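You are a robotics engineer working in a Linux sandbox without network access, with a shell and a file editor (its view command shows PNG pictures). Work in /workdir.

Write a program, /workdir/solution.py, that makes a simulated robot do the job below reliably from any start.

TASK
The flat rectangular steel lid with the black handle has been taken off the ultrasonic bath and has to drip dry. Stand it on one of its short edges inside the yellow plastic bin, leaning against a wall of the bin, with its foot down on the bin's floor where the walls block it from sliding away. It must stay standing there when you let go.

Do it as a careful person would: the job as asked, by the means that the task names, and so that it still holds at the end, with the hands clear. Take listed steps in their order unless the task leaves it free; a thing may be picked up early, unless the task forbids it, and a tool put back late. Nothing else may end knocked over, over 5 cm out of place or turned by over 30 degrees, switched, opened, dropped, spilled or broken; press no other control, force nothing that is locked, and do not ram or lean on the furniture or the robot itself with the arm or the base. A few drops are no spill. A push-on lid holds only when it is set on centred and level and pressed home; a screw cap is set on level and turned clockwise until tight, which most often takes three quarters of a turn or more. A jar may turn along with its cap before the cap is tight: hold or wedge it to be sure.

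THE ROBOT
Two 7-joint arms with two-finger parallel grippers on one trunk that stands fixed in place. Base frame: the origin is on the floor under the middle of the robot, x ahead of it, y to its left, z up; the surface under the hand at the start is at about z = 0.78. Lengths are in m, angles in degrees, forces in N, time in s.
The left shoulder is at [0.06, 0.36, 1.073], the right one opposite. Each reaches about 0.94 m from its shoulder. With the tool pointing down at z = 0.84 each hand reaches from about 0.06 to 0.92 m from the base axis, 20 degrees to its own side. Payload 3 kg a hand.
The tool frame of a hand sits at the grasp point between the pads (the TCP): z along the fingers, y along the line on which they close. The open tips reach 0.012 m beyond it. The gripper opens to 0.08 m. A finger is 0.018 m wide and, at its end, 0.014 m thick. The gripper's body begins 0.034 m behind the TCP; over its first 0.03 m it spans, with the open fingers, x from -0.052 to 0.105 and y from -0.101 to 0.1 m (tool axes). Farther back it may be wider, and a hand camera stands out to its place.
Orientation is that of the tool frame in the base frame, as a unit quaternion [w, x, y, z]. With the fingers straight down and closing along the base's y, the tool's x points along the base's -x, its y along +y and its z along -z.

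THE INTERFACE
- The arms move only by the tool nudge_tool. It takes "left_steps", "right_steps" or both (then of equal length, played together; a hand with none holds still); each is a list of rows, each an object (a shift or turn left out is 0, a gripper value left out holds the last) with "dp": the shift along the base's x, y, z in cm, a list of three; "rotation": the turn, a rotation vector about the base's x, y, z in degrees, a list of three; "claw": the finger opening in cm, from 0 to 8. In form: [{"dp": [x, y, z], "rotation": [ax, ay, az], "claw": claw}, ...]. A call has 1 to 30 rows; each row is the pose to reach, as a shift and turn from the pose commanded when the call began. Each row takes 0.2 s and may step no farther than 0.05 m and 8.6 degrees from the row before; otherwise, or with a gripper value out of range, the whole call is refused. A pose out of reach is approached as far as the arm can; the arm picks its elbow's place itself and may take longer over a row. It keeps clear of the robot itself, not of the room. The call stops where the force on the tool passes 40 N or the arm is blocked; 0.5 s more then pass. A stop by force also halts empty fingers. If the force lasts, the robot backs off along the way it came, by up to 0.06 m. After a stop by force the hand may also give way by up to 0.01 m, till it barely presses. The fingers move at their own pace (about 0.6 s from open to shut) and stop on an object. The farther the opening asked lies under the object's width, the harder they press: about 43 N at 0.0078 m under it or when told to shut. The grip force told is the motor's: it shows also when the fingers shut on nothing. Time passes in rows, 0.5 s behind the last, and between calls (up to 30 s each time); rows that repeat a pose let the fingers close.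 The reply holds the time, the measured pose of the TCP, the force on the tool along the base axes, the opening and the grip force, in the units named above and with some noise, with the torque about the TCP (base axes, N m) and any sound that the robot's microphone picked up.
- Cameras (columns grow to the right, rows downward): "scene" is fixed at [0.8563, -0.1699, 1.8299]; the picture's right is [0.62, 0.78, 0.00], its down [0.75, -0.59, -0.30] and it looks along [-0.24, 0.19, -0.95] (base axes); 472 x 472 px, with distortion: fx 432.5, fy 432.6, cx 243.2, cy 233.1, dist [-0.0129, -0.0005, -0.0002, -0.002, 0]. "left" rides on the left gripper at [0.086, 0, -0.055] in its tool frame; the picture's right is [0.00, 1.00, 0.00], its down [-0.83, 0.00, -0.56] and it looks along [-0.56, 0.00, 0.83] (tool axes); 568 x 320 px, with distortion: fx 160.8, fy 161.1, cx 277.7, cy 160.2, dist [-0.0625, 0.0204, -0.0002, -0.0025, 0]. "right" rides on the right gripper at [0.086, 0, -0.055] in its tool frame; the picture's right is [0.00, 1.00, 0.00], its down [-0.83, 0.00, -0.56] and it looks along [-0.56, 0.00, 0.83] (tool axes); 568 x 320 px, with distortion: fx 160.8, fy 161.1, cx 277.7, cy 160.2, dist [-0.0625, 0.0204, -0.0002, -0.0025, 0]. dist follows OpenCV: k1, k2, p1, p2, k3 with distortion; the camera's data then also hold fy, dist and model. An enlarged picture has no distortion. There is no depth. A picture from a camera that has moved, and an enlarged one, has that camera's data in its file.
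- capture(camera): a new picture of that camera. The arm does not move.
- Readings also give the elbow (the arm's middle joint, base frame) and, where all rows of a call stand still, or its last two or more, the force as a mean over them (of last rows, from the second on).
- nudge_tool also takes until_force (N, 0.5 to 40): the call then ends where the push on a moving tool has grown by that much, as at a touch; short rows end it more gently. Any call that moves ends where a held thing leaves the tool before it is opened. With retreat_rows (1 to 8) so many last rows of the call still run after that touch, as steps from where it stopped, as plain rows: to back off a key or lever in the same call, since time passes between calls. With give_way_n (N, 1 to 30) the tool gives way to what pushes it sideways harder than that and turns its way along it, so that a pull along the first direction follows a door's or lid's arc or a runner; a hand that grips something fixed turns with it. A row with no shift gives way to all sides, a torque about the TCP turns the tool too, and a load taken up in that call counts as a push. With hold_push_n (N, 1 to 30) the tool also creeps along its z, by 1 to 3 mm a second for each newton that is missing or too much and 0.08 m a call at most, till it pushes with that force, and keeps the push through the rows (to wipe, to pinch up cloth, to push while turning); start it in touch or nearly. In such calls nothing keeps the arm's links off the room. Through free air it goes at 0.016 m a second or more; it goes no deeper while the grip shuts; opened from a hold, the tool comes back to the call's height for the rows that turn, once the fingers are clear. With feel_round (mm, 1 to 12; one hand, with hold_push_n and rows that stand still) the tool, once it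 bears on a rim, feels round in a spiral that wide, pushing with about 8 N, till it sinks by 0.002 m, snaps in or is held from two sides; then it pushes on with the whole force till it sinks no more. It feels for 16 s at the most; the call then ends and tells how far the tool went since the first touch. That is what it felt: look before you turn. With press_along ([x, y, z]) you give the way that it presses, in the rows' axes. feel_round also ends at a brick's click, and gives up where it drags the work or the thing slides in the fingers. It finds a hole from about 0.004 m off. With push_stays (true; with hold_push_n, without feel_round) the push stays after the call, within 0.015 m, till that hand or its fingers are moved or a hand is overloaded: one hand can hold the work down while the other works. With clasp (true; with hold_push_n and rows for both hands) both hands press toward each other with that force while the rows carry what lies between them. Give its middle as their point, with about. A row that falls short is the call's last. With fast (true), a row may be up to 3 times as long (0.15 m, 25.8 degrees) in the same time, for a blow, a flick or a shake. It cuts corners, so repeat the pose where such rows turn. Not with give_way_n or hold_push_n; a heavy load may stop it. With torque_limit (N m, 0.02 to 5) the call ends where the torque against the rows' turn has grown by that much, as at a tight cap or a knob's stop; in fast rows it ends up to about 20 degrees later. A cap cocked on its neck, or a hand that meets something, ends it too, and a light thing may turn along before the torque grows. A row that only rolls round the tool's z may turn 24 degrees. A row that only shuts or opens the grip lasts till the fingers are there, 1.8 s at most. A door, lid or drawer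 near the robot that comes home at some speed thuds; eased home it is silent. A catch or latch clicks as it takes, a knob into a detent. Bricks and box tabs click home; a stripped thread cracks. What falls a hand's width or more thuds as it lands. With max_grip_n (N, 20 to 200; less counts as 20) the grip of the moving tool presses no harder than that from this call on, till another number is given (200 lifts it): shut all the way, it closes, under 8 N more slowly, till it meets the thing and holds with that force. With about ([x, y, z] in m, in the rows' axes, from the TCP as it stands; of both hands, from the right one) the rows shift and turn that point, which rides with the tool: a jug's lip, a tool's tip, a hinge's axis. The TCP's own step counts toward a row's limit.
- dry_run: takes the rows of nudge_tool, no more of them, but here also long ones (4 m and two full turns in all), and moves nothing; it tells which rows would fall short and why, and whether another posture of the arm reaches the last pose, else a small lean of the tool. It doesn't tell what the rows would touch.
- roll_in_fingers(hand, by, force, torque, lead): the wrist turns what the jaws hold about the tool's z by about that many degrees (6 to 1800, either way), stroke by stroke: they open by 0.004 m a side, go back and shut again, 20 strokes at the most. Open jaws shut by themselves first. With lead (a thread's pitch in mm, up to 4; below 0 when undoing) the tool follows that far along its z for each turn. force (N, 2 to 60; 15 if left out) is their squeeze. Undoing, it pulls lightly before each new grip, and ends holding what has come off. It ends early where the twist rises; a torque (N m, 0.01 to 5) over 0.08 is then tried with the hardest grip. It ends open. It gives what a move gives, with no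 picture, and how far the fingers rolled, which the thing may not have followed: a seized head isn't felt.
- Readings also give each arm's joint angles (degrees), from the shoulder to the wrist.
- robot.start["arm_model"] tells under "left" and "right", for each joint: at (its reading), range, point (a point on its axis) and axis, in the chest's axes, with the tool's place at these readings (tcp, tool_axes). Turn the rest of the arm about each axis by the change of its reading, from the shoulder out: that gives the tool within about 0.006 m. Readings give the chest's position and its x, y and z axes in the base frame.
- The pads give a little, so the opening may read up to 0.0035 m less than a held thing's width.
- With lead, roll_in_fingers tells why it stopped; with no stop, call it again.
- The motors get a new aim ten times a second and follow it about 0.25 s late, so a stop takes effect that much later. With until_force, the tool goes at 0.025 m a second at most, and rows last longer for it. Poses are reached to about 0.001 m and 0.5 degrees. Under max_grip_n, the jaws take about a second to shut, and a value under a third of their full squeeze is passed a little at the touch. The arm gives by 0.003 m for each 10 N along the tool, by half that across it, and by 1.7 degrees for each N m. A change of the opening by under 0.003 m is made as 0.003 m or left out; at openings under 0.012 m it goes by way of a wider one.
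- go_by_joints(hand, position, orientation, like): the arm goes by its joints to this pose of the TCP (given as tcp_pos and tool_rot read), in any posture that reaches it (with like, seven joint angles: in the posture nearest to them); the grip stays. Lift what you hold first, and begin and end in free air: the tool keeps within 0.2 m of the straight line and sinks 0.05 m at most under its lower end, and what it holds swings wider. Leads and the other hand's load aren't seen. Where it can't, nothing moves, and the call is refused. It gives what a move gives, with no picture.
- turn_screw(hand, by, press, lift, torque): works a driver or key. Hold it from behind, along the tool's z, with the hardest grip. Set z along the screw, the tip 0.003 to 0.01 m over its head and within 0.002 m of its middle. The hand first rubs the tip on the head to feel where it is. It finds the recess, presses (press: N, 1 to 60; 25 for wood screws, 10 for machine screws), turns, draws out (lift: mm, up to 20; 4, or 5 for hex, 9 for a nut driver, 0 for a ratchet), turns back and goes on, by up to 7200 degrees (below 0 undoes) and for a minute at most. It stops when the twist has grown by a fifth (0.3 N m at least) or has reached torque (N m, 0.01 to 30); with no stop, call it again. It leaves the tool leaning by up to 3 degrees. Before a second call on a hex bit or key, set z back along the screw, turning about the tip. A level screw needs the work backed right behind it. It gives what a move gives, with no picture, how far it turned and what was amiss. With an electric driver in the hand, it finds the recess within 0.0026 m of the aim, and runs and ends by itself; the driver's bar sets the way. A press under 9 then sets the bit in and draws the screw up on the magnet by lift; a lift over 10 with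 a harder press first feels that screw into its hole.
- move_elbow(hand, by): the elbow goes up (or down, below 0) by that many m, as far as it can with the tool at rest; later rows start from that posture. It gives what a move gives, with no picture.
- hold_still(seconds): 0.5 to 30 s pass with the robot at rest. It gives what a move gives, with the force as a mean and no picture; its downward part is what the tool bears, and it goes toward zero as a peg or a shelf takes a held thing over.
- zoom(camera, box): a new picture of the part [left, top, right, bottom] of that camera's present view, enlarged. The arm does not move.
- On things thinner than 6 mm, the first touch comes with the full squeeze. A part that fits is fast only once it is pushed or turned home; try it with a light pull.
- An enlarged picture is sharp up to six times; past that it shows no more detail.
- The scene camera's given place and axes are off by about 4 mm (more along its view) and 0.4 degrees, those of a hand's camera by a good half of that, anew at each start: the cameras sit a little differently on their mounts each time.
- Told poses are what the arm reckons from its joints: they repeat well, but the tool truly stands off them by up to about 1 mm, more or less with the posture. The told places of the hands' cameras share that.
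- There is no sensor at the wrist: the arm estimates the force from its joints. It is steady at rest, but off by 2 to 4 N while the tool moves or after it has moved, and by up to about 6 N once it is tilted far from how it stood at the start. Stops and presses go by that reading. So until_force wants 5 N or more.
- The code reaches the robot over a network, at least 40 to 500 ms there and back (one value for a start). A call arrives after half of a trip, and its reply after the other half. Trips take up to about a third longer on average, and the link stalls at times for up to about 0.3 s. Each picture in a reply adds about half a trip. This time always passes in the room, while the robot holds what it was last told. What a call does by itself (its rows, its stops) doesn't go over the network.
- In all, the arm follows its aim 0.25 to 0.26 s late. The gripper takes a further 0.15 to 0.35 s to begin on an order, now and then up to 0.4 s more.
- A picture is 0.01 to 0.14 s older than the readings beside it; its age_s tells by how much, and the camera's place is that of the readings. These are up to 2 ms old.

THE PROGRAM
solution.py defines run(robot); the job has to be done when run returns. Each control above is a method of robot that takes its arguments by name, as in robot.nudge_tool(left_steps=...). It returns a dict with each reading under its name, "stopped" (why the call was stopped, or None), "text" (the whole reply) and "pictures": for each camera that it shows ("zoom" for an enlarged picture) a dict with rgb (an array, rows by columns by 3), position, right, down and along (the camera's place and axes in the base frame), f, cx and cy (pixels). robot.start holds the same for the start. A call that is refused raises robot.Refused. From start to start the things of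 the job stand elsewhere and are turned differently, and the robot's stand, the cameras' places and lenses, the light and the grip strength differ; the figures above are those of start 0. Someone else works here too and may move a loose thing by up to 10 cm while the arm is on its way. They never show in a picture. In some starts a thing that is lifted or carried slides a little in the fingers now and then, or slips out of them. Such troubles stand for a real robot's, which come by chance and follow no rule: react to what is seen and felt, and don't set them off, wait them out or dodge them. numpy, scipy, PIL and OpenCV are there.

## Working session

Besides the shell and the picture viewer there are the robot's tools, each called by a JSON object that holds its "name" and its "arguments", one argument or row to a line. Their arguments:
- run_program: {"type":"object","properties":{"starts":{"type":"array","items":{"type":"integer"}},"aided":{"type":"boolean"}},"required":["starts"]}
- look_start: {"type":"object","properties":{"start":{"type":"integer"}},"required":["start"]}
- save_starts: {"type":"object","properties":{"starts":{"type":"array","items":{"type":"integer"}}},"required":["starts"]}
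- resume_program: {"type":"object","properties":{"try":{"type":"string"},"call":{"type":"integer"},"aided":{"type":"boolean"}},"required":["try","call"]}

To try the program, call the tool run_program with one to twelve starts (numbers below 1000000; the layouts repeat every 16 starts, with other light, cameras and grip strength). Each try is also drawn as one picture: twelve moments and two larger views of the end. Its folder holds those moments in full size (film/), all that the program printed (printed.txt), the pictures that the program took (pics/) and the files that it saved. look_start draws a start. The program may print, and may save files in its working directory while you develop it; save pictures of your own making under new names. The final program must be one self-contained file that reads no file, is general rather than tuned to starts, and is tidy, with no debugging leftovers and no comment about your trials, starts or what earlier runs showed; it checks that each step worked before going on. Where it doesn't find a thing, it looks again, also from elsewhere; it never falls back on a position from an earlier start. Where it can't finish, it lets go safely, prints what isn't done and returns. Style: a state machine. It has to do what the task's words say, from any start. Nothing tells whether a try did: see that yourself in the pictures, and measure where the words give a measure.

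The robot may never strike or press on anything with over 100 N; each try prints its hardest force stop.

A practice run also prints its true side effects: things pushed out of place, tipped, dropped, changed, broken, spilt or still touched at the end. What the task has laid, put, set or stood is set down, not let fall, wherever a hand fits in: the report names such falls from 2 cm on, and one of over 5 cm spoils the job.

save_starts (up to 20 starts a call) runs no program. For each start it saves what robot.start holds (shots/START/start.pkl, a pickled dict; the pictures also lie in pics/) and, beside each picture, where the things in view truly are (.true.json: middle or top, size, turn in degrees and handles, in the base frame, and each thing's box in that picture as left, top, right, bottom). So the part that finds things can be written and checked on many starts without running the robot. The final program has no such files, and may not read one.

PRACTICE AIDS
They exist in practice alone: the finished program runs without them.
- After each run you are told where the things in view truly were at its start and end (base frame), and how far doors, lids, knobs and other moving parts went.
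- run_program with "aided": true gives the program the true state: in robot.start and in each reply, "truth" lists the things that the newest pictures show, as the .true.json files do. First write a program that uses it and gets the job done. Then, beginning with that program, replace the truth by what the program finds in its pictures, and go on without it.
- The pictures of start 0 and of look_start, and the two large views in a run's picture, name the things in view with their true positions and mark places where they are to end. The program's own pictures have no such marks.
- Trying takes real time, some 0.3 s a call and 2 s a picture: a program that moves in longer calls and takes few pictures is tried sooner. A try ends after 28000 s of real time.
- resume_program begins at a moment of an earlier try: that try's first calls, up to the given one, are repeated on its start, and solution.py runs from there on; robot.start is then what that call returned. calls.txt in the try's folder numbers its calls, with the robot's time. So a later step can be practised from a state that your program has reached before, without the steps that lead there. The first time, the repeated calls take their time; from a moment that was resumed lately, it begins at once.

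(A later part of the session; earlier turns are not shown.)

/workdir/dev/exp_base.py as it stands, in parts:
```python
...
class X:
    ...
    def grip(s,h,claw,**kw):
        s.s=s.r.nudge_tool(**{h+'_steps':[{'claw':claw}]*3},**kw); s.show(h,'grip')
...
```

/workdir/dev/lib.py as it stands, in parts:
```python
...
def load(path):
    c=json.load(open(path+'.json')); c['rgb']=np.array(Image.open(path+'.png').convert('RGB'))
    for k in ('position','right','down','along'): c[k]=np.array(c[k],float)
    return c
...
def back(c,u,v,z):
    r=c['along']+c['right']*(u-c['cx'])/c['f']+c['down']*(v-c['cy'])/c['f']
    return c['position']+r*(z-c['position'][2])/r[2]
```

View /workdir/pics/z.png

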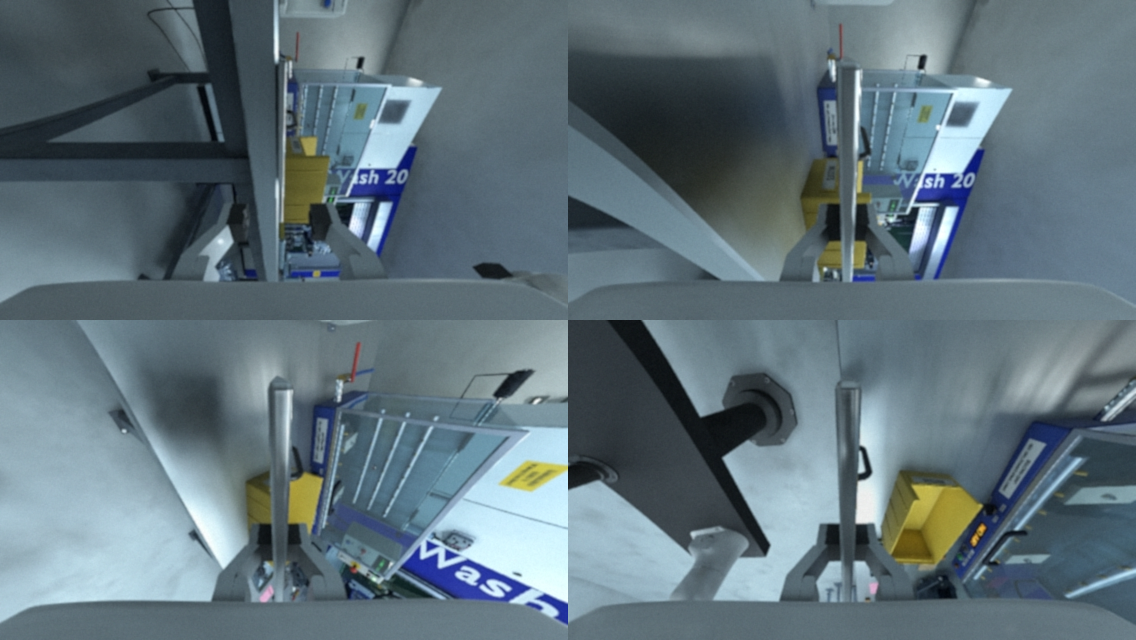

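```bash
cd /workdir; mkdir -p src; cat > src/a_head.py <<'EOF'
"""Stand the bath lid on a short edge in the yellow bin.

The lid is wider than the bin, so its foot goes along one long wall and its back rests on the
opposite one.  One hand lifts it by the handle and hands it to the other, which pinches its top
edge and so stays outside the bin while it sets the lid down.

Frames.  Lid: origin in the middle of the plate, x along its length toward the end that will be
on top, z toward the handle.  Bin: origin under its middle, x across it, y toward its back wall.
"""
from collections import namedtuple
from itertools import product

import cv2
import numpy as np
from scipy import ndimage
from scipy.spatial.transform import Rotation

HANDS = ("left", "right")
OTHER = {"left": "right", "right": "left"}

BENCH_Z = 0.78
LOW_THINGS_Z = 0.91            # the bin and the loose things on the bench stay under this height

LID_HALF = np.array([0.131, 0.084, 0.003])
BAR_HEIGHT, BAR_HALF, BAR_RADIUS, BAR_BEND = 0.024, 0.041, 0.004, 0.010

BIN_HEIGHT, BIN_FLOOR, BIN_LIP = 0.125, 0.007, 0.070
BIN_RIM_HALF = np.array([0.0735, 0.1165])
BIN_BASE_HALF = np.array([0.0690, 0.1120])
BIN_WALL = 0.003

X, Y, Z = np.eye(3)


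# ---------------------------------------------------------------- poses

def shift(x=0.0, y=0.0, z=0.0):
    pose = np.eye(4)
    pose[:3, 3] = x, y, z
    return pose


def turn(axis, degrees):
    pose = np.eye(4)
    pose[:3, :3] = Rotation.from_rotvec(axis * np.radians(degrees)).as_matrix()
    return pose


def inverse(pose):
    return np.linalg.inv(pose)


def apply(pose, points):
    """Points (m, 3) of a frame, for one pose or a stack of poses."""
    return points @ np.swapaxes(pose[..., :3, :3], -1, -2) + pose[..., None, :3, 3]


def turn_between(first, second):
    """Rotation vectors, in base axes, that take the first orientations to the second."""
    change = second[..., :3, :3] @ np.swapaxes(first[..., :3, :3], -1, -2)
    return Rotation.from_matrix(change.reshape(-1, 3, 3)).as_rotvec().reshape(change.shape[:-1])


def apart(first, second):
    """Distance in m and angle in degrees between poses."""
    return (np.linalg.norm(second[..., :3, 3] - first[..., :3, 3], axis=-1),
            np.degrees(np.linalg.norm(turn_between(first, second), axis=-1)))


def blend(first, second, part):
    """The poses that lie this part of the way along straight moves."""
    first, second = np.broadcast_arrays(first, second)
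    step = Rotation.from_rotvec(part * turn_between(first, second).reshape(-1, 3)).as_matrix()
    pose = first + part * (second - first)
    pose[..., :3, :3] = step.reshape(pose.shape[:-2] + (3, 3)) @ first[..., :3, :3]
    return pose


def heading(pose):
    return np.degrees(np.arctan2(pose[1, 0], pose[0, 0]))


def slope(lid):
    return np.degrees(np.arcsin(np.clip(lid[2, 0], -1, 1)))


def box_distance(points, half):
    """Signed distance from points to a box about the origin."""
    out = np.abs(points) - half
    return np.linalg.norm(np.maximum(out, 0), axis=-1) + np.minimum(out.max(axis=-1), 0)

EOF
cat > src/b_arm.py <<'EOF'

# ---------------------------------------------------------------- arms

# Balls (x, y, z, radius) in the tool frame that cover the gripper's body, its camera and the wrist.
HAND_BALLS = np.array(
    [(0, y, -0.064, 0.032) for y in (-0.075, -0.038, 0, 0.038, 0.075)]
    + [(0.086, 0, -0.062, 0.026), (0.05, 0, -0.09, 0.025), (-0.028, 0, -0.07, 0.026),
       (0, 0, -0.125, 0.05), (0, 0, -0.175, 0.055), (0, 0, -0.235, 0.055)])
FOREARM_PARTS = np.linspace(0, 1, 5)
BALL_RADII = np.concatenate([HAND_BALLS[:, 3], np.full(len(FOREARM_PARTS), 0.07)])

Track = namedtuple("Track", "joints cost balls")


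class Arm:
    """Kinematics of one arm, for many postures at once."""

    def __init__(self, start, hand):
        model = start["arm_model"][hand]
        axes, origin = np.array(start["chest axes"]), np.array(start["chest position"])
        self.at = np.radians(model["at"])
        self.low, self.high = np.radians(model["range"]).T
        self.points = np.array(model["point"]) @ axes + origin
        self.axes = np.array(model["axis"]) @ axes
        self.axes /= np.linalg.norm(self.axes, axis=1, keepdims=True)
        self.crosses = np.cross(np.eye(3), self.axes[:, None])
        self.tool = shift(*(np.array(model["tcp"]) @ axes + origin))
        self.tool[:3, :3] = Rotation.from_matrix((np.array(model["tool_axes"]) @ axes).T).as_matrix()
        self.shoulder = self.points[0]
        self.span = (np.linalg.norm(self.points[3] - self.points[1])
                     + np.linalg.norm(self.points[5] - self.points[3]))

    def forward(self, joints):
        """Tool poses, and a point and the axis of each joint."""
        pose = np.tile(np.eye(4), (len(joints), 1, 1))
        link = pose.copy()
        points, axes = [], []
        for point, axis, cross, angle in zip(self.points, self.axes, self.crosses, (joints - self.at).T):
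            points.append(pose[:, :3, :3] @ point + pose[:, :3, 3])
            axes.append(pose[:, :3, :3] @ axis)
            angle = angle[:, None, None]
            link[:, :3, :3] = np.eye(3) + np.sin(angle) * cross + (1 - np.cos(angle)) * (cross @ cross)
            link[:, :3, 3] = point - link[:, :3, :3] @ point
            pose = pose @ link
        return pose @ self.tool, np.stack(points, 1), np.stack(axes, 1)

    def balls(self, joints):
        tool, points, _ = self.forward(joints)
        forearm = points[:, 3:4] + FOREARM_PARTS[:, None] * (points[:, 5:6] - points[:, 3:4])
        return np.concatenate([apply(tool, HAND_BALLS[:, :3]), forearm], axis=1)

    def step(self, joints, goal):
        """One damped step toward the goals; the spare freedom keeps the joints off their ends."""
        tool, points, axes = self.forward(joints)
        error = np.hstack([goal[:, :3, 3] - tool[:, :3, 3], 0.3 * turn_between(tool, goal)])
        columns = np.concatenate([np.cross(axes, tool[:, None, :3, 3] - points), 0.3 * axes], axis=2)
        jacobian = np.swapaxes(columns, 1, 2)
        relief = 0.25 * (np.maximum(self.low + 0.45 - joints, 0) - np.maximum(joints - self.high + 0.45, 0))
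        error -= (jacobian @ relief[..., None])[..., 0]
        weights = np.linalg.solve(jacobian @ columns + 2e-4 * np.eye(6), error[..., None])
        change = (columns @ weights)[..., 0] + relief
        change /= np.maximum(np.abs(change).max(axis=1, keepdims=True) / 0.35, 1)
        return np.clip(joints + change, self.low, self.high)

    def follow(self, joints, goal, parts=6):
        """Follow straight tool moves.  The cost grows near the ends of the joints and of the reach."""
        joints = np.broadcast_to(joints, (len(goal), 7))
        first = self.forward(joints)[0]
        cost, balls = np.zeros(len(goal)), []
        for part in np.arange(1, parts + 1) / parts:
            aim = blend(first, goal, part)
            for _ in range(4):
                joints = self.step(joints, aim)
            tool, points, _ = self.forward(joints)
            distance, angle = apart(tool, aim)
            room = np.degrees(np.minimum(joints - self.low, self.high - joints).min(axis=1))
            slack = self.span - np.linalg.norm(points[:, 5] - self.shoulder, axis=1)
            strain = np.maximum(1 - room / 20, 0) ** 2 + np.maximum(1 - slack / 0.03, 0) ** 2
            cost = np.maximum(cost, np.where((distance > 0.003) | (angle > 1.5), np.inf, 3 * strain))
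            balls.append(self.balls(joints))
        return Track(joints, cost, np.stack(balls, 1))

EOF
cat > dev/common.py <<'EOF'
import pickle, json, numpy as np, glob, os
def source():
    return ''.join(open(f).read() for f in sorted(glob.glob('/workdir/src/*.py')))
def start(i): return pickle.load(open(f'/workdir/shots/{i}/start.pkl','rb'))
def truth(i):
    T={}
    for c in ['scene','left','right']:
        for o in json.load(open(f'/workdir/shots/{i}/pics/000_{c}.true.json'))['things']: T[o['name']]=o
    return T
EOF
python3 - <<'EOF'
import sys,time; sys.path.insert(0,'dev')
from common import *
exec(source())
np.set_printoptions(precision=1,suppress=True)
s=start(9); A=Arm(s,'left'); q=np.radians(s['left_joint angles'])[None]
print(A.span)
D=turn(Y,180); Rz=turn(Z,-4)
def go(p,R,real):
    global q
    t=A.follow(q,(shift(*p)@R)[None],10); print(np.degrees(t.joints[0]),t.cost,'real',real); q=np.radians(real)[None]
go((.677,.088,.883),Rz@D,[14.3, 34.9, 10.8, 97.8, -8.3, 48.1, 24.6])
go((.677,.088,.803),Rz@D,[15.5, 43.2, 9.2, 96.8, -9.7, 40.8, 25.9])
go((.677,.088,.953),Rz@D,[14.2, 29.0, 11.1, 96.2, -6.6, 55.4, 24.0])
go((.677,.088,.953),Rz@turn(Y,-45)@D,[56.1, 28.0, -40.9, 115.9, -72.2, -3.1, 95.1])
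go((.677,.088,.953),Rz@turn(X,45)@D,[43.5, 44.6, -13.2, 74.1, -29.6, 86.4, 36.2])
go((.677,.088,.853),Rz@D,[22.3, 37.5, 1.8, 97.4, -1.7, 45.7, 20.8])
q=np.radians([49.9, 30.9, -11.2, 136.8, -142.8, 76.5, 87.1])[None]
P=A.forward(q)[0][0]; R0=P.copy(); R0[:3,3]=0; print(P[:3,3]*1000)
ey=Rz[:3,1]; ex=Rz[:3,0]
go((.5772,.0944,1.0009),turn(ey,41)@R0,[41.7, 3.9, -17.8, 132.0, -101.2, 14.2, 25.7])
go((.5772,.0944,1.081),turn(ey,90)@R0,[40.8, 5.3, -14.1, 110.5, 1.5, 64.2, -67.9])
go((.5772,.0944,1.081),turn(ex,-30)@turn(ey,90)@R0,[35.2, 1.8, -15.1, 118.6, 35.7, 56.2, -93.5])
go((.5772,.0944,1.081),turn(ex,-60)@turn(ey,90)@R0,[29.5, 4.2, -17.2, 122.2, 70.5, 67.4, -119.9])
t=time.time(); A.follow(q,np.tile(shift(.7,.1,.9)@D,(500,1,1))); print(time.time()-t)
EOF
```

```text
0.7194289996907663
[14.  35.  11.2 97.7 -8.6 48.2 25. ] [0.] real [14.3, 34.9, 10.8, 97.8, -8.3, 48.1, 24.6]
[15.3 43.2  9.4 96.8 -9.9 40.8 25.7] [0.] real [15.5, 43.2, 9.2, 96.8, -9.7, 40.8, 25.9]
[13.9 29.1 11.6 96.  -6.8 55.6 23.9] [0.] real [14.2, 29.0, 11.1, 96.2, -6.6, 55.4, 24.0]
[ 56.2  28.  -41.  115.8 -72.8  -2.8  95.7] [0.] real [56.1, 28.0, -40.9, 115.9, -72.2, -3.1, 95.1]
[ 42.6  44.7 -11.9  73.7 -30.2  87.   36.8] [0.] real [43.5, 44.6, -13.2, 74.1, -29.6, 86.4, 36.2]
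[22.2 37.4  1.8 97.8 -1.6 44.8 20.7] [0.] real [22.3, 37.5, 1.8, 97.4, -1.7, 45.7, 20.8]
[576.9  94.  860.8]
[  44.4    4.   -20.3  131.9 -101.2   14.3   26.3] [0.] real [41.7, 3.9, -17.8, 132.0, -101.2, 14.2, 25.7]
[ 41.8   5.5 -15.1 110.4   1.6  64.1 -67.7] [0.] real [40.8, 5.3, -14.1, 110.5, 1.5, 64.2, -67.9]
[ 35.8   1.8 -15.8 118.7  36.   56.1 -93.4] [0.] real [35.2, 1.8, -15.1, 118.6, 35.7, 56.2, -93.5]
[  30.2    4.3  -17.7  122.1   70.3   67.1 -119.7] [0.] real [29.5, 4.2, -17.2, 122.2, 70.5, 67.4, -119.9]
0.13535070419311523
```

```bash
cd /workdir; cat > src/c_plan.py <<'EOF'

# ---------------------------------------------------------------- planning

TOOL_DOWN = turn(Y, 180)
PARKED = {"left": shift(0.50, 0.38, 1.19) @ TOOL_DOWN, "right": shift(0.50, -0.28, 1.17) @ TOOL_DOWN}
STAND_OFF = shift(z=-0.07)     # tool poses begin and end this far back along the fingers
CARRY_Z = 0.925                # the lid's lowest edge while it is carried
END_FOR_END = turn(Z, 180)

LID_POINTS = np.array([(x, y, -1) for x in np.linspace(-1, 1, 7) for y in (-1, 0, 1)]) * LID_HALF

# tool: the tool's pose in the lid's frame
Grip = namedtuple("Grip", "tool cost")
# giver lifts by the handle; at the meeting pose of the lid the taker pinches; side: the wall to lean on
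Plan = namedtuple("Plan", "giver lid grip meeting pinch side cost")


def handle_grips():
    """Grips on the handle's bar, leaning along it (pitch) or across it (roll) for more reach."""
    return [Grip(shift(z=BAR_HEIGHT - 0.002) @ turn(X, roll) @ turn(Y, pitch) @ turn(Z, spin) @ TOOL_DOWN,
                 0.8 * (pitch / 30) ** 2 + 3 * (roll / 20) ** 2)
            for pitch, roll, spin in product((0, 12, -12, 24, -24, 34, -34), (0, 10, -10, 20, -20), (0, 180))]


def edge_pinches():
    """Pinches of the plate at a top corner, from any direction, or in the middle of the top edge."""
    depth = 0.019
    places = [(0, 0)] + [(corner, corner * angle) for corner in (1, -1) for angle in range(0, 91, 15)]
    return [Grip(shift(LID_HALF[0] - depth, corner * (LID_HALF[1] - depth)) @ turn(Z, angle) @ turn(Y, -90)
                 @ turn(Z, spin), 0.2 * abs(corner))
            for (corner, angle), spin in product(places, (90, -90))]


def lid_on_foot(frame, across, height, degrees):
    """The lid rising along the frame's x from a foot edge at this place."""
    return frame @ shift(across, 0, height) @ turn(Y, -degrees) @ shift(LID_HALF[0], 0, LID_HALF[2])


REST_FOOT = -(BIN_BASE_HALF[0] - BIN_WALL) + 0.004
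REST_SLOPE = np.degrees(np.arctan2(BIN_HEIGHT - BIN_FLOOR, BIN_RIM_HALF[0] - BIN_WALL - REST_FOOT))


def leaning_way(bin_pose, side):
    """The lid's poses over the bin, low in it, and at rest with its foot against the far wall."""
    frame = bin_pose @ turn(Z, side)
    return np.array([lid_on_foot(frame, REST_FOOT + 0.025, CARRY_Z - BENCH_Z, REST_SLOPE - 3),
                     lid_on_foot(frame, REST_FOOT + 0.016, BIN_FLOOR + 0.010, REST_SLOPE + 5),
                     lid_on_foot(frame, REST_FOOT, BIN_FLOOR, REST_SLOPE + 0.5)])


def raised(lid):
    return shift(z=max(CARRY_Z - apply(lid, LID_POINTS)[:, 2].min(), 0.0)) @ lid


def meeting_poses():
    """Poses of the lid, clear of everything low, at which it can change hands."""
    return np.array([raised(shift(x, y, BENCH_Z) @ turn(Z, yaw) @ turn(Y, -30))
                     for (x, y), yaw in product(((0.74, 0.14), (0.76, 0.04), (0.68, 0.08), (0.74, -0.06)),
                                                range(0, 360, 20))])


def gap_cost(gap, least=0.004, ample=0.035):
    return np.where(gap < least, np.inf, 2 * np.maximum(1 - gap / ample, 0) ** 2)


def lid_gap(balls, lid):
    """Least gap between the balls (n, m, 3) of an arm and the lid with its handle."""
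    local = apply(inverse(lid), balls)
    bar = box_distance(local - BAR_HEIGHT / 2 * Z, np.array([BAR_HALF, 0, BAR_HEIGHT / 2]) + BAR_RADIUS)
    return (np.minimum(box_distance(local, LID_HALF), bar) - BALL_RADII).min(axis=-1)


def arms_gap(first, second):
    """Least gap between the balls of two arms, over all their moments."""
    between = first.reshape(-1, len(BALL_RADII), 1, 1, 3) - second.reshape(-1, len(BALL_RADII), 3)
    return (np.linalg.norm(between, axis=-1) - BALL_RADII[:, None, None] - BALL_RADII).min()


class Planner:
    """Chooses grips and poses that the arms can follow without touching anything."""

    def __init__(self, arms, joints, bin_pose, clutter):
        self.arms, self.joints, self.bin, self.clutter = arms, joints, bin_pose, clutter

    def room_gap(self, points, radii):
        """Least gap from balls (n, ..., m, 3) to the bench, the bin and the other low things."""
        local = apply(inverse(self.bin), points) - BIN_HEIGHT / 2 * Z
        gap = np.minimum(box_distance(local, np.append(BIN_RIM_HALF, BIN_HEIGHT / 2)), points[..., 2] - BENCH_Z)
        things = np.hypot(self.clutter.distance(points), np.maximum(points[..., 2] - LOW_THINGS_Z, 0))
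        gap = np.minimum(gap - radii, np.maximum(things - radii, 0.008))
        return gap.reshape(len(points), -1).min(axis=1)

    def travel(self, hand, joints, goals, parts=5):
        """Follow one straight move after the other, counting strain, nearness and turning."""
        arm, cost, extra, balls = self.arms[hand], 0.0, 0.0, []
        for goal in goals:
            joints = np.broadcast_to(joints, (len(goal), 7))
            extra = extra + 0.002 * apart(arm.forward(joints)[0], goal)[1]
            joints, strain, swept = arm.follow(joints, goal, parts)
            cost = np.maximum(cost, strain + gap_cost(self.room_gap(swept, BALL_RADII)))
            balls.append(swept)
        return Track(joints, cost + extra, np.concatenate(balls, axis=1))

    def side_cost(self, side):
        """The lid should lean over free bench and not toward the tall machines behind it."""
        rest = leaning_way(self.bin, side)[-1]
        top = apply(rest, LID_POINTS[-3:])
        return 8 * max(np.cos(np.radians(heading(rest))) - 0.2, 0) + gap_cost(self.clutter.distance(top).min() + 0.02)

    def placing(self, hand, joints, pinches, sides):
        """Carry the pinched lid into the bin, let go and draw back."""
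        ways = {side: leaning_way(self.bin, side) for side in set(sides)}
        costs = {side: self.side_cost(side) for side in ways}
        tools = np.array([ways[side] for side in sides]) @ pinches[:, None]
        carry = self.travel(hand, joints, [tools[:, 0]], 8)
        lower = self.travel(hand, carry.joints, [tools[:, 1], tools[:, 2], tools[:, 2] @ STAND_OFF], 2)
        cost = np.maximum(carry.cost, lower.cost) + [costs[side] for side in sides]
        return Track(lower.joints, cost, np.concatenate([carry.balls, lower.balls], axis=1))

    def best_side(self, hand, pinch):
        cost = self.placing(hand, self.joints[hand], np.array([pinch, pinch]), (0, 180)).cost
        return (0, 180)[cost.argmin()] if np.isfinite(cost.min()) else None

    def pickings(self, hand, lid, keep=10):
        """The easiest ways to take the lid by its handle and lift it: (lid, grip, joints, cost)."""
        ways = list(product((lid, lid @ END_FOR_END), handle_grips()))
        tools = np.array([pose @ grip.tool for pose, grip in ways])
        lifted = np.array([raised(pose) @ grip.tool for pose, grip in ways])
        track = self.travel(hand, self.joints[hand], [tools @ STAND_OFF, tools, lifted], 4)
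        cost = track.cost + [grip.cost for _, grip in ways]
        cost[lid_gap(apply(tools, HAND_BALLS[:, :3]), np.array([pose for pose, _ in ways])) < 0.002] = np.inf
        return [(ways[i][0], ways[i][1].tool, track.joints[i], cost[i])
                for i in np.argsort(cost)[:keep] if np.isfinite(cost[i])]

    def usable_pinches(self, keep=16):
        """Pinches and sides that leave the gripper clear of the lid and, at the end, of the room."""
        found = []
        for pinch, side in product(edge_pinches(), (0, 180)):
            balls = apply(pinch.tool, HAND_BALLS[:, :3])[None]
            if lid_gap(balls, np.eye(4))[0] > 0.0:
                placed = apply(leaning_way(self.bin, side)[-1], balls)
                if np.isfinite(gap_cost(self.room_gap(placed, HAND_BALLS[:, 3])))[0]:
                    found.append((pinch, side))
        return found

    def takings(self, hand, meetings):
        """For each meeting pose, ways to pinch the lid there and to set it in the bin, cheapest first."""
        ways = list(product(range(len(meetings)), self.usable_pinches()))
        where = np.array([index for index, _ in ways])
        pinches = np.array([pinch.tool for _, (pinch, _) in ways])
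        sides = np.array([side for _, (_, side) in ways])
        cost = np.array([pinch.cost for _, (pinch, _) in ways])
        tools = meetings[where] @ pinches
        rests = np.array([leaning_way(self.bin, side)[-1] for side in (0, 180)])[sides // 180] @ pinches
        arm = self.arms[hand]
        near = np.flatnonzero(arm.may_reach(tools) & arm.may_reach(rests) & (apart(tools, rests)[1] < 130))
        if not len(near):
            return {}
        come = self.travel(hand, self.joints[hand], [tools[near] @ STAND_OFF], 8)
        clear = np.min([lid_gap(balls, meetings[where[near]]) for balls in np.swapaxes(come.balls, 0, 1)], axis=0)
        close = self.travel(hand, come.joints, [tools[near]], 2)
        cost[near] += np.maximum(come.cost + gap_cost(clear, 0.02, 0.05), close.cost)
        good = np.isfinite(cost[near])
        if not good.any():
            return {}
        near, approach = near[good], np.concatenate([come.balls, close.balls], axis=1)[good]
        place = self.placing(hand, close.joints[good], pinches[near], sides[near])
        total = cost[near] + place.cost
        found = {}
        for i in np.argsort(total)[:np.isfinite(total).sum()]:
            found.setdefault(where[near[i]], []).append(
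                (pinches[near[i]], int(sides[near[i]]), approach[i], place.balls[i], total[i]))
        return found

    def hand_over(self, giver, holds, meetings):
        """The cheapest plan for a giver that has one of these holds: (lid, grip, joints, cost)."""
        takings = self.takings(OTHER[giver], meetings) if holds else {}
        ways = list(product(holds, takings))
        if not ways:
            return None
        tools = np.array([meetings[index] @ grip for (_, grip, _, _), index in ways])
        bring = self.travel(giver, np.array([joints for (_, _, joints, _), _ in ways]), [tools], 8)
        leave = self.travel(giver, bring.joints, [tools @ STAND_OFF, np.broadcast_to(PARKED[giver], tools.shape)], 4)
        costs = bring.cost + leave.cost / 2
        options = sorted(((costs[i] + hold[3] + taking[4], i, n) for i, (hold, index) in enumerate(ways)
                          for n, taking in enumerate(takings[index][:6]) if np.isfinite(costs[i])))
        waiting = self.arms[OTHER[giver]].balls(self.joints[OTHER[giver]][None])
        best = None
        for cost, i, n in options[:600]:
            if best and cost >= best.cost:
                break
            (lid, grip, _, _), index = ways[i]
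            pinch, side, approach, placing, _ = takings[index][n]
            gap = min(arms_gap(bring.balls[i], waiting), arms_gap(approach, bring.balls[i, -1]),
                      arms_gap(leave.balls[i], approach[-1]), arms_gap(placing, leave.balls[i, -1]))
            cost += gap_cost(gap, 0.02, 0.07) + gap_cost(lid_gap(leave.balls[i, 4:], meetings[index]).min())
            if np.isfinite(cost) and (best is None or cost < best.cost):
                best = Plan(giver, lid, grip, meetings[index], pinch, side, float(cost))
        return best

    def whole_job(self, lid):
        plans = [self.hand_over(hand, self.pickings(hand, lid), meeting_poses()) for hand in HANDS]
        return min(filter(None, plans), key=lambda plan: plan.cost, default=None)

EOF
python3 - <<'EOF'
import re
p='/workdir/src/b_arm.py'; s=open(p).read()
s=s.replace('''    def step(self''','''    def may_reach(self, tools):
        """A quick test: could the wrist lie near enough to the shoulder?"""
        joint = apply(tools, self.last_joint[None])[:, 0] - self.shoulder
        along = np.abs(np.sum(joint * tools[:, :3, 2], axis=1))
        across = np.sqrt(np.sum(joint ** 2, axis=1) - along ** 2) - self.wrist_offset
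        return np.hypot(along, across) < self.span

    def step(self''')
s=s.replace('''        self.shoulder = self.points[0]
''','''        self.shoulder = self.points[0]
        self.last_joint = apply(inverse(self.tool), self.points[6:])[0]
        self.wrist_offset = np.linalg.norm(self.points[6] - self.points[5])
''')
open(p,'w').write(s)
p='/workdir/src/c_plan.py'; s=open(p).read()
s=s.replace("return (np.minimum(box_distance(local, LID_HALF), bar) - BALL_RADII).min(axis=-1)","return (np.minimum(box_distance(local, LID_HALF), bar) - BALL_RADII[:balls.shape[-2]]).min(axis=-1)")
s=s.replace("def usable_pinches(self, keep=16)","def usable_pinches(self)")
open(p,'w').write(s)
EOF
cat > dev/t_plan.py <<'EOF'
import sys,time; sys.path.insert(0,'/workdir/dev')
from common import *
exec(source())
class NoClutter:
    def distance(s,p): return np.full(p.shape[:-1],1.0)
def describe(p):
    if p is None: return None
    g=p.grip; pin=p.pinch
    return f"{p.giver} cost {p.cost:.2f} gripz {np.round(g[:3,2],2)} meet {np.round(p.meeting[:3,3],2)} yaw {heading(p.meeting):.0f} pinch at {np.round(pin[:2,3],3)} dir {np.round(pin[:2,2],2)} camx {np.round(pin[:2,0],2)}"
if __name__=='__main__':
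  for i in map(int,sys.argv[1:]):
    s=start(i); T=truth(i); arms={h:Arm(s,h) for h in HANDS}
    J={h:arms[h].follow(np.radians(s[h+'_joint angles']),PARKED[h][None]).joints[0] for h in HANDS}
    L=T['bath lid']; B=T['parts bin']
    lid=shift(*L['centre'][:2],0.783)@turn(Z,L['yaw']); b=shift(*B['centre'][:2],0.78)@turn(Z,B['yaw'])
    t=time.time(); p=Planner(arms,J,b,NoClutter()).whole_job(lid)
    print(i,f'{time.time()-t:.1f}s',describe(p), p and round(heading(leaning_way(b,p.side)[-1])),flush=True)
EOF
python3 dev/t_plan.py $(seq 0 15)
```

```text
0 1.7s left cost 0.56 gripz [-0.  0. -1.] meet [0.68 0.08 0.99] yaw -120 pinch at [0.112 0.065] dir [-0.87 -0.5 ] camx [ 0.5  -0.87] -129
1 1.4s left cost 0.65 gripz [ 0.21  0.   -0.98] meet [0.74 0.14 0.99] yaw -80 pinch at [0.112 0.   ] dir [-1.  0.] camx [ 0. -1.] -135
2 0.9s left cost 1.52 gripz [ 0.41  0.   -0.91] meet [0.76 0.04 0.99] yaw -80 pinch at [0.112 0.   ] dir [-1.  0.] camx [ 0. -1.] -104
3 1.3s left cost 1.18 gripz [ 0.  0. -1.] meet [0.74 0.14 0.99] yaw -100 pinch at [0.112 0.065] dir [-1.  0.] camx [0. 1.] 140
4 1.0s left cost 0.51 gripz [ 0.  0. -1.] meet [0.68 0.08 0.99] yaw -100 pinch at [0.112 0.   ] dir [-1.  0.] camx [ 0. -1.] -111
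5 0.9s left cost 1.18 gripz [ 0.  0. -1.] meet [0.74 0.14 0.99] yaw -60 pinch at [ 0.112 -0.065] dir [-0.87  0.5 ] camx [-0.5  -0.87] -74
6 0.9s left cost 1.30 gripz [ 0.  0. -1.] meet [0.74 0.14 0.99] yaw -60 pinch at [ 0.112 -0.065] dir [-0.97  0.26] camx [-0.26 -0.97] -73
7 1.5s left cost 2.34 gripz [ 0.41 -0.16 -0.9 ] meet [0.74 0.14 0.99] yaw -80 pinch at [0.112 0.   ] dir [-1.  0.] camx [ 0. -1.] -88
8 1.4s left cost 0.83 gripz [ 0.  0. -1.] meet [0.68 0.08 0.99] yaw -100 pinch at [0.112 0.065] dir [-0.97 -0.26] camx [ 0.26 -0.97] 170
9 2.4s left cost 0.76 gripz [-0.21  0.   -0.98] meet [0.68 0.08 0.99] yaw -140 pinch at [0.112 0.065] dir [-0.71 -0.71] camx [ 0.71 -0.71] 170
10 1.2s left cost 2.48 gripz [ 0.41  0.16 -0.9 ] meet [0.68 0.08 0.99] yaw -120 pinch at [0.112 0.065] dir [-0.87 -0.5 ] camx [ 0.5  -0.87] 175
11 1.2s left cost 0.50 gripz [ 0.  0. -1.] meet [0.74 0.14 0.99] yaw -80 pinch at [0.112 0.   ] dir [-1.  0.] camx [ 0. -1.] -132
12 1.0s left cost 3.86 gripz [ 0.  0. -1.] meet [0.68 0.08 0.99] yaw -40 pinch at [ 0.112 -0.065] dir [-0.87  0.5 ] camx [-0.5  -0.87] -52
13 1.2s left cost 0.63 gripz [ 0.21  0.   -0.98] meet [0.74 0.14 0.99] yaw -80 pinch at [0.112 0.   ] dir [-1.  0.] camx [ 0. -1.] -104
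14 0.9s left cost 1.23 gripz [-0.  0. -1.] meet [0.74 0.14 0.99] yaw -100 pinch at [0.112 0.065] dir [-1.  0.] camx [0. 1.] 143
15 1.1s left cost 0.64 gripz [-0.  0. -1.] meet [0.74 0.14 0.99] yaw -100 pinch at [ 0.112 -0.065] dir [-0.87  0.5 ] camx [-0.5  -0.87] -81
```

```bash
cd /workdir; cat > dev/aided1.py <<'EOF'

class NoClutter:
    def distance(s,p): return np.full(p.shape[:-1],1.0)
import pickle
def run(robot):
    np.set_printoptions(precision=3,suppress=True)
    S=dict(r=robot.start,T={}); log=[]
    def upd(r):
        t=r.get('truth')
        if t:
            for o in (t['things'] if isinstance(t,dict) else t): S['T'][o['name']]=o
    upd(robot.start)
    def tool(h):
        q=S['r'][h+'_tool_rot']; P=shift(*S['r'][h+'_tcp_pos']); P[:3,:3]=Rotation.from_quat([*q[1:],q[0]]).as_matrix(); return P
    def show(tag,h):
        r=S['r']; print(tag,r['clock'],r['stopped'] or '',*[r[h+'_'+k] for k in ('force','width','grasp_force')],np.round(r[h+'_joint angles']).astype(int).tolist())
        for l in r['text'].split('\n'):
            if not l.startswith(('left','right','clock','chest','stop')): print('   >',l)
    def move(tag,goals,step=0.035,ang=6,claw=None,**kw):
        n=max(int(max(apart(tool(h),g)[0]/step,apart(tool(h),g)[1]/ang))+2 for h,g in goals.items()); n=min(n,30)
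        w=np.minimum(np.minimum(np.arange(1,n+1),np.arange(n,0,-1)),3.); f=np.cumsum(w)/w.sum()
        a={}
        for h,g in goals.items():
            P=tool(h); d=(g-P)[:3,3]*100; rv=np.degrees(turn_between(P,g))
            a[h+'_steps']=[dict(dp=list(d*k),rotation=list(rv*k),**({} if claw is None else dict(claw=claw))) for k in f]
        S['r']=robot.nudge_tool(**a,**kw)
        for h,g in goals.items():
            show(tag,h); d,an=apart(tool(h),g)
            if d>0.003 or an>1.5: print('   SHORT',d,an)
    def grip(h,c):
        S['r']=robot.nudge_tool(**{h+'_steps':[{'claw':c}]*2}); show('grip',h)
    def look(tag,cams,belief=None):
        for c in cams:
            r=robot.capture(camera=c); upd(r); pics=[r['pictures'][c]]
            log.append(dict(tag=tag,cam=c,pic=r['pictures'][c],T=dict(S['T']),belief=belief,tools={h:tool(h) for h in HANDS},joints={h:S['r'][h+'_joint angles'] for h in HANDS}))
        print('  look',tag,*[[S['T'][n][k] for k in ('centre','yaw','tilt','foot_top_z')] for n in ('bath lid','parts bin')], '' if belief is None else apply(belief,np.array([[0,0,.0125]]))[0])
    def things():
        L=S['T']['bath lid']; B=S['T']['parts bin']
        return shift(*L['centre'][:2],0.783)@turn(Z,L['yaw']), shift(*B['centre'][:2],0.78)@turn(Z,B['yaw'])
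    arms={h:Arm(robot.start,h) for h in HANDS}
    def J(): return {h:np.radians(S['r'][h+'_joint angles']) for h in HANDS}
    try:
        move('park',PARKED)
        look('park',['scene','left','right'])
        lid,b=things()
        p=Planner(arms,J(),b,NoClutter()).whole_job(lid); g=p.giver; t=OTHER[g]
        move('pre',{g:p.lid@p.grip@STAND_OFF},claw=3.2)
        look('pre',['scene',g])
        lid2,b2=things()
        if apart(lid,lid2)[0]>0.003:
            print('LID MOVED'); p=Planner(arms,J(),b2,NoClutter()).whole_job(lid2); move('pre',{g:p.lid@p.grip@STAND_OFF},claw=3.2)
        move('down',{g:p.lid@p.grip},step=0.02); grip(g,0)
        look('gripped',[g],tool(g)@inverse(p.grip))
        move('lift',{g:raised(p.lid)@p.grip},step=0.025)
        if S['r'][g+'_width']<0.004: look('lost',['scene','left','right']); return
        move('meet',{g:p.meeting@p.grip},step=0.025,ang=5)
        if S['r'][g+'_width']<0.004: look('lost',['scene','left','right']); return
        look('meet',['scene','left','right'],tool(g)@inverse(p.grip))
        move('come',{t:p.meeting@p.pinch@STAND_OFF},claw=5)
        look('come',['scene','left','right'],tool(g)@inverse(p.grip))
        move('close',{t:p.meeting@p.pinch},step=0.02); grip(t,0); grip(g,3.2)
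        move('back',{g:p.meeting@p.grip@STAND_OFF},step=0.02); move('park',{g:PARKED[g]})
        look('held',['scene','left','right'],tool(t)@inverse(p.pinch))
        if S['r'][t+'_width']<0.003: return
        b2=things()[1]
        if apart(b,b2)[0]>0.003: print('BIN MOVED')
        way=leaning_way(b2,p.side)
        move('over',{t:way[0]@p.pinch},step=0.025,ang=5)
        look('over',['scene','left','right'],tool(t)@inverse(p.pinch))
        if S['r'][t+'_width']<0.003: return
        if apart(b2,things()[1])[0]>0.003: print('BIN MOVED 2'); way=leaning_way(things()[1],p.side); move('over',{t:way[0]@p.pinch},step=0.025,ang=5)
        move('low',{t:way[1]@p.pinch},step=0.015,ang=3)
        look('low',['scene'],tool(t)@inverse(p.pinch))
        move('rest',{t:way[2]@p.pinch},step=0.005,ang=1.5)
        look('rest',['scene'],tool(t)@inverse(p.pinch))
        grip(t,3.2); move('out',{t:way[2]@p.pinch@STAND_OFF},step=0.02)
        move('park',{t:PARKED[t]}); robot.hold_still(seconds=3)
        look('end',['scene','left','right'],way[2])
    finally:
        pickle.dump(log,open('log.pkl','wb'))
EOF
cat src/*.py dev/aided1.py > solution.py
```

```text
(no output)
```

{"name": "run_program", "arguments": {
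  "starts": [11],
  "aided": true
}}

```text
start 11: the program ran to its end; ended at 54 s after 42 calls; force stops 0; side effects: none; picture: runs/006_start11/film.png
truly, at the start (base frame, m): bath lid middle [0.803, 0.274, 0.796], turned -60.0 degrees; parts bin middle [0.924, -0.033, 0.842], turned -132.0 degrees; valve spring middle [0.772, -0.279, 0.805], turned -90.0 degrees; valve spring middle [0.772, -0.321, 0.805], turned -50.0 degrees; engine valve middle [0.83, -0.279, 0.835], turned -90.0 degrees; engine valve middle [0.83, -0.321, 0.835], turned -90.0 degrees; valve spring middle [0.772, -0.363, 0.805], turned -10.0 degrees; engine valve middle [0.83, -0.363, 0.835], turned -90.0 degrees; valve spring middle [0.772, -0.405, 0.805], turned 30.0 degrees; long steel tray middle [0.8, -0.379, 0.791], turned -90.0 degrees
truly, at the end (base frame, m): bath lid middle [0.907, -0.049, 0.882], turned -132.0 degrees; parts bin middle [0.924, -0.033, 0.842], turned -132.0 degrees
truly, parts that move: measure button slides from 0 (shut) to 4 (open) mm: -0 at the start, -0 to -0 on the way, -0 at the end; tester probe slides from 0 (shut) to 110 (open) mm: 0 at the start, 0 to 0 on the way, 0 at the end; air valve lever turns from 0 (shut) to 90 (open) degrees: 0 at the start, 0 to 0 on the way, 0 at the end; air pressure selector turns from -45 (shut) to 45 (open) degrees: 45 at the start, 45 to 45 on the way, 45 at the end; blow-off hood turns from 0 (shut) to 105 (open) degrees: -0 at the start, -0 to -0 on the way, -0 at the end; blow-off stop button slides from 0 (shut) to 4 (open) mm: -0 at the start, -0 to -0 on the way, -0 at the end; blow-off start button slides from 0 (shut) to 4 (open) mm: -0 at the start, -0 to -0 on the way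, -0 at the end
21, 0, 126, 0, 75, 10]
  look park [[0.803, 0.274, 0.796], -60.0, 0, [0.78, 0.811]] [[0.924, -0.033, 0.842], -132.0, 0, [0.78, 0.905]] 
pre 7.7  [-1.0, 0.9, 0.8] 0.0316 0.1 [4, 48, 4, 74, -3, 57, -52]
  look pre [[0.803, 0.274, 0.796], -60.0, 0, [0.78, 0.811]] [[0.924, -0.033, 0.842], -132.0, 0, [0.78, 0.905]] 
down 10.0  [-1.4, 2.4, -1.7] 0.0316 0.2 [4, 55, 4, 73, -4, 51, -52]
grip 11.6  [-0.9, 1.8, -1.3] 0.0074 40.2 [4, 56, 4, 72, -4, 52, -52]
  look gripped [[0.803, 0.274, 0.796], -60.0, 0, [0.78, 0.811]] [[0.924, -0.033, 0.842], -132.0, 0, [0.78, 0.905]] [0.803 0.274 0.795]
lift 14.0  [-0.4, -1.2, -5.0] 0.0074 40.5 [3, 44, 5, 72, -3, 65, -52]
meet 16.5  [-0.5, 1.7, -4.1] 0.0074 41.1 [-9, 28, 25, 96, 22, 48, -81]
  look meet [[0.739, 0.146, 1.004], -80.0, 30, [0.925, 1.083]] [[0.924, -0.033, 0.842], -132.0, 0, [0.78, 0.905]] [0.739 0.146 1.005]
come 20.9  [0.9, 0.1, -0.2] 0.05 0.0 [9, 45, 8, 63, 56, 76, -12]
  look come [[0.738, 0.146, 1.004], -80.0, 30, [0.925, 1.083]] [[0.924, -0.033, 0.842], -132.0, 0, [0.78, 0.905]] [0.739 0.146 1.004]
close 23.6  [0.1, -0.4, 1.0] 0.05 0.0 [14, 48, 10, 62, 57, 70, -12]
grip 25.5  [0.4, -0.9, 0.7] 0.0059 41.3 [14, 48, 10, 62, 57, 70, -12]
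grip 27.0  [0.0, 1.4, -1.9] 0.0323 0.0 [-9, 28, 25, 96, 22, 48, -81]
back 28.7  [-1.0, 0.4, -1.1] 0.0323 0.0 [-12, 23, 25, 95, 23, 56, -82]
park 32.6  [0.1, 0.9, -0.9] 0.0323 0.1 [-22, -23, 17, 124, 6, 78, -8]
  look held [[0.739, 0.145, 1.003], -80.0, 30, [0.923, 1.083]] [[0.924, -0.033, 0.842], -132.0, 0, [0.78, 0.905]] [0.739 0.145 1.003]
over 36.8  [1.6, 2.6, -2.2] 0.0057 40.4 [16, 29, -3, 90, 63, 30, 9]
  look over [[0.887, -0.075, 1.02], -132.0, 38, [0.926, 1.114]] [[0.924, -0.033, 0.842], -132.0, 0, [0.78, 0.905]] [ 0.887 -0.075  1.019]
low 40.3  [1.0, -1.4, -1.2] 0.0057 40.6 [19, 42, -4, 81, 57, 29, 14]
  look low [[0.903, -0.057, 0.904], -132.0, 46, [0.798, 1.01]] [[0.924, -0.033, 0.842], -132.0, 0, [0.78, 0.905]] [ 0.903 -0.057  0.904]
rest 42.5  [1.7, 0.2, -2.8] 0.0057 41.0 [16, 44, 0, 81, 63, 26, 6]
  look rest [[0.906, -0.051, 0.885], -131.0, 43, [0.784, 0.986]] [[0.924, -0.033, 0.842], -132.0, 0, [0.78, 0.905]] [ 0.907 -0.052  0.885]
grip 44.4  [2.4, 0.5, -0.2] 0.0318 0.0 [16, 44, 0, 81, 63, 26, 6]
out 46.1  [0.0, -2.9, -0.3] 0.0318 0.0 [13, 33, 1, 93, 66, 26, 2]
park 49.2  [0.3, -0.4, -0.4] 0.0318 0.1 [19, -21, -8, 126, -3, 75, 13]
  look end [[0.907, -0.049, 0.882], -132.0, 41, [0.784, 0.981]] [[0.924, -0.033, 0.842], -132.0, 0, [0.78, 0.905]] [ 0.908 -0.051  0.886]
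```

View /workdir/runs/006_start11/film.png

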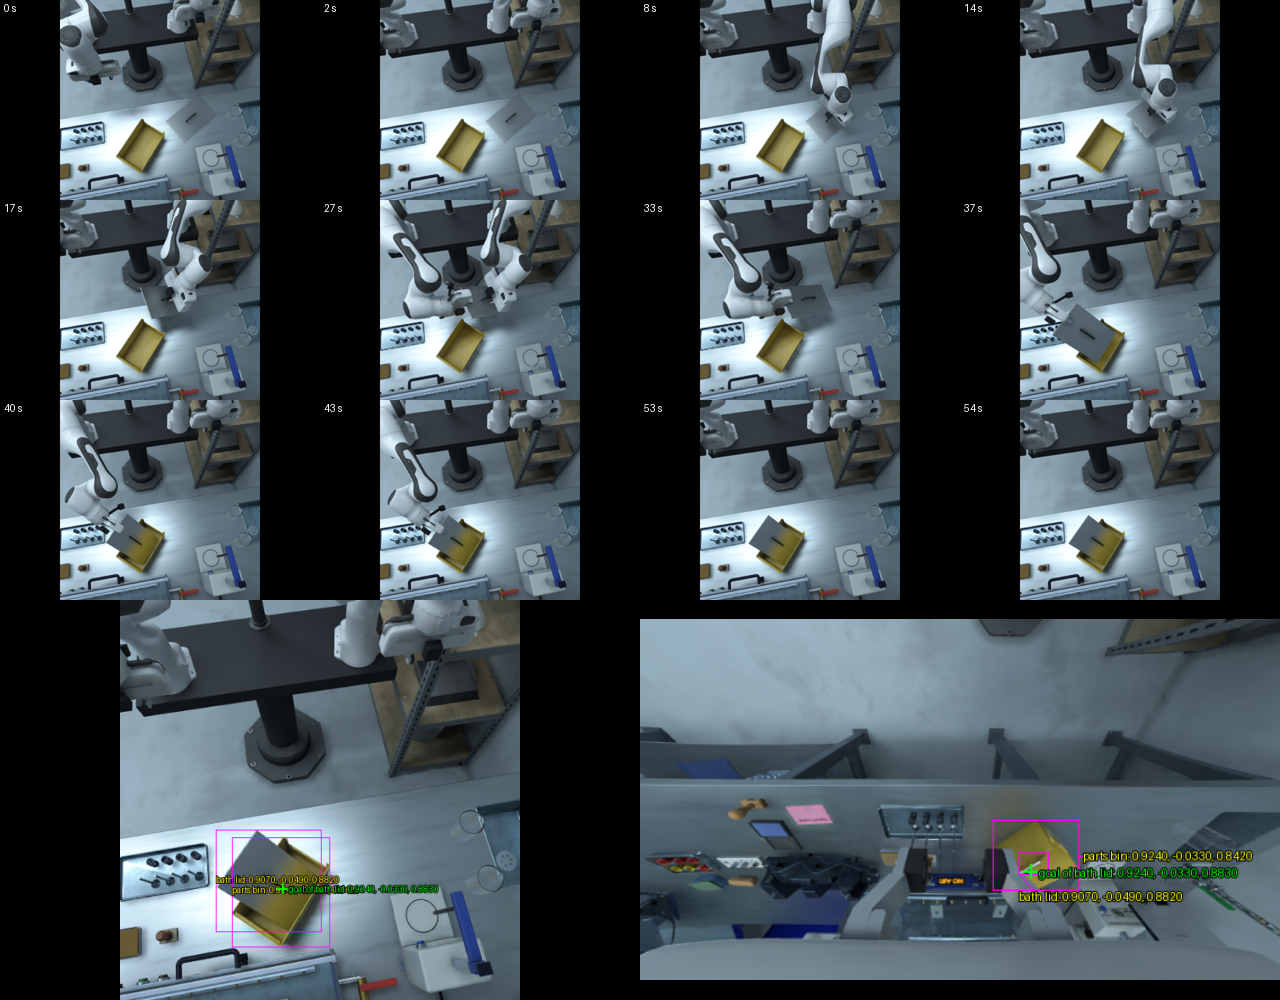

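```bash
cd /workdir; python3 - <<'EOF'
s=open('dev/aided1.py').read()
a=s.index("        move('low'"); b=s.index("    finally:")
s=s[:a]+'''        fr=b2@turn(Z,p.side)
        for sl in (72,62,54,47):
            ac=0.0705-0.1205/np.tan(np.radians(sl))
            L=lid_on_foot(fr,ac-0.001,0.005,sl)
            move('a',{t:lid_on_foot(fr,ac-0.008,0.02,sl+2)@p.pinch},step=0.015,ang=3)
            move('rest',{t:L@p.pinch},step=0.005,ang=1.5); look('rest%d'%sl,['scene'],L)
            grip(t,8); look('open',['scene']); robot.hold_still(seconds=10); look('10s',['scene'])
            if abs(S['T']['bath lid']['tilt']-sl)>4: print('slid at',sl)
            grip(t,0); look('regrip',['scene'])
'''+s[b:]
open('dev/aided2.py','w').write(s)
EOF
cat src/*.py dev/aided2.py > solution.py
```

```text
(no output)
```

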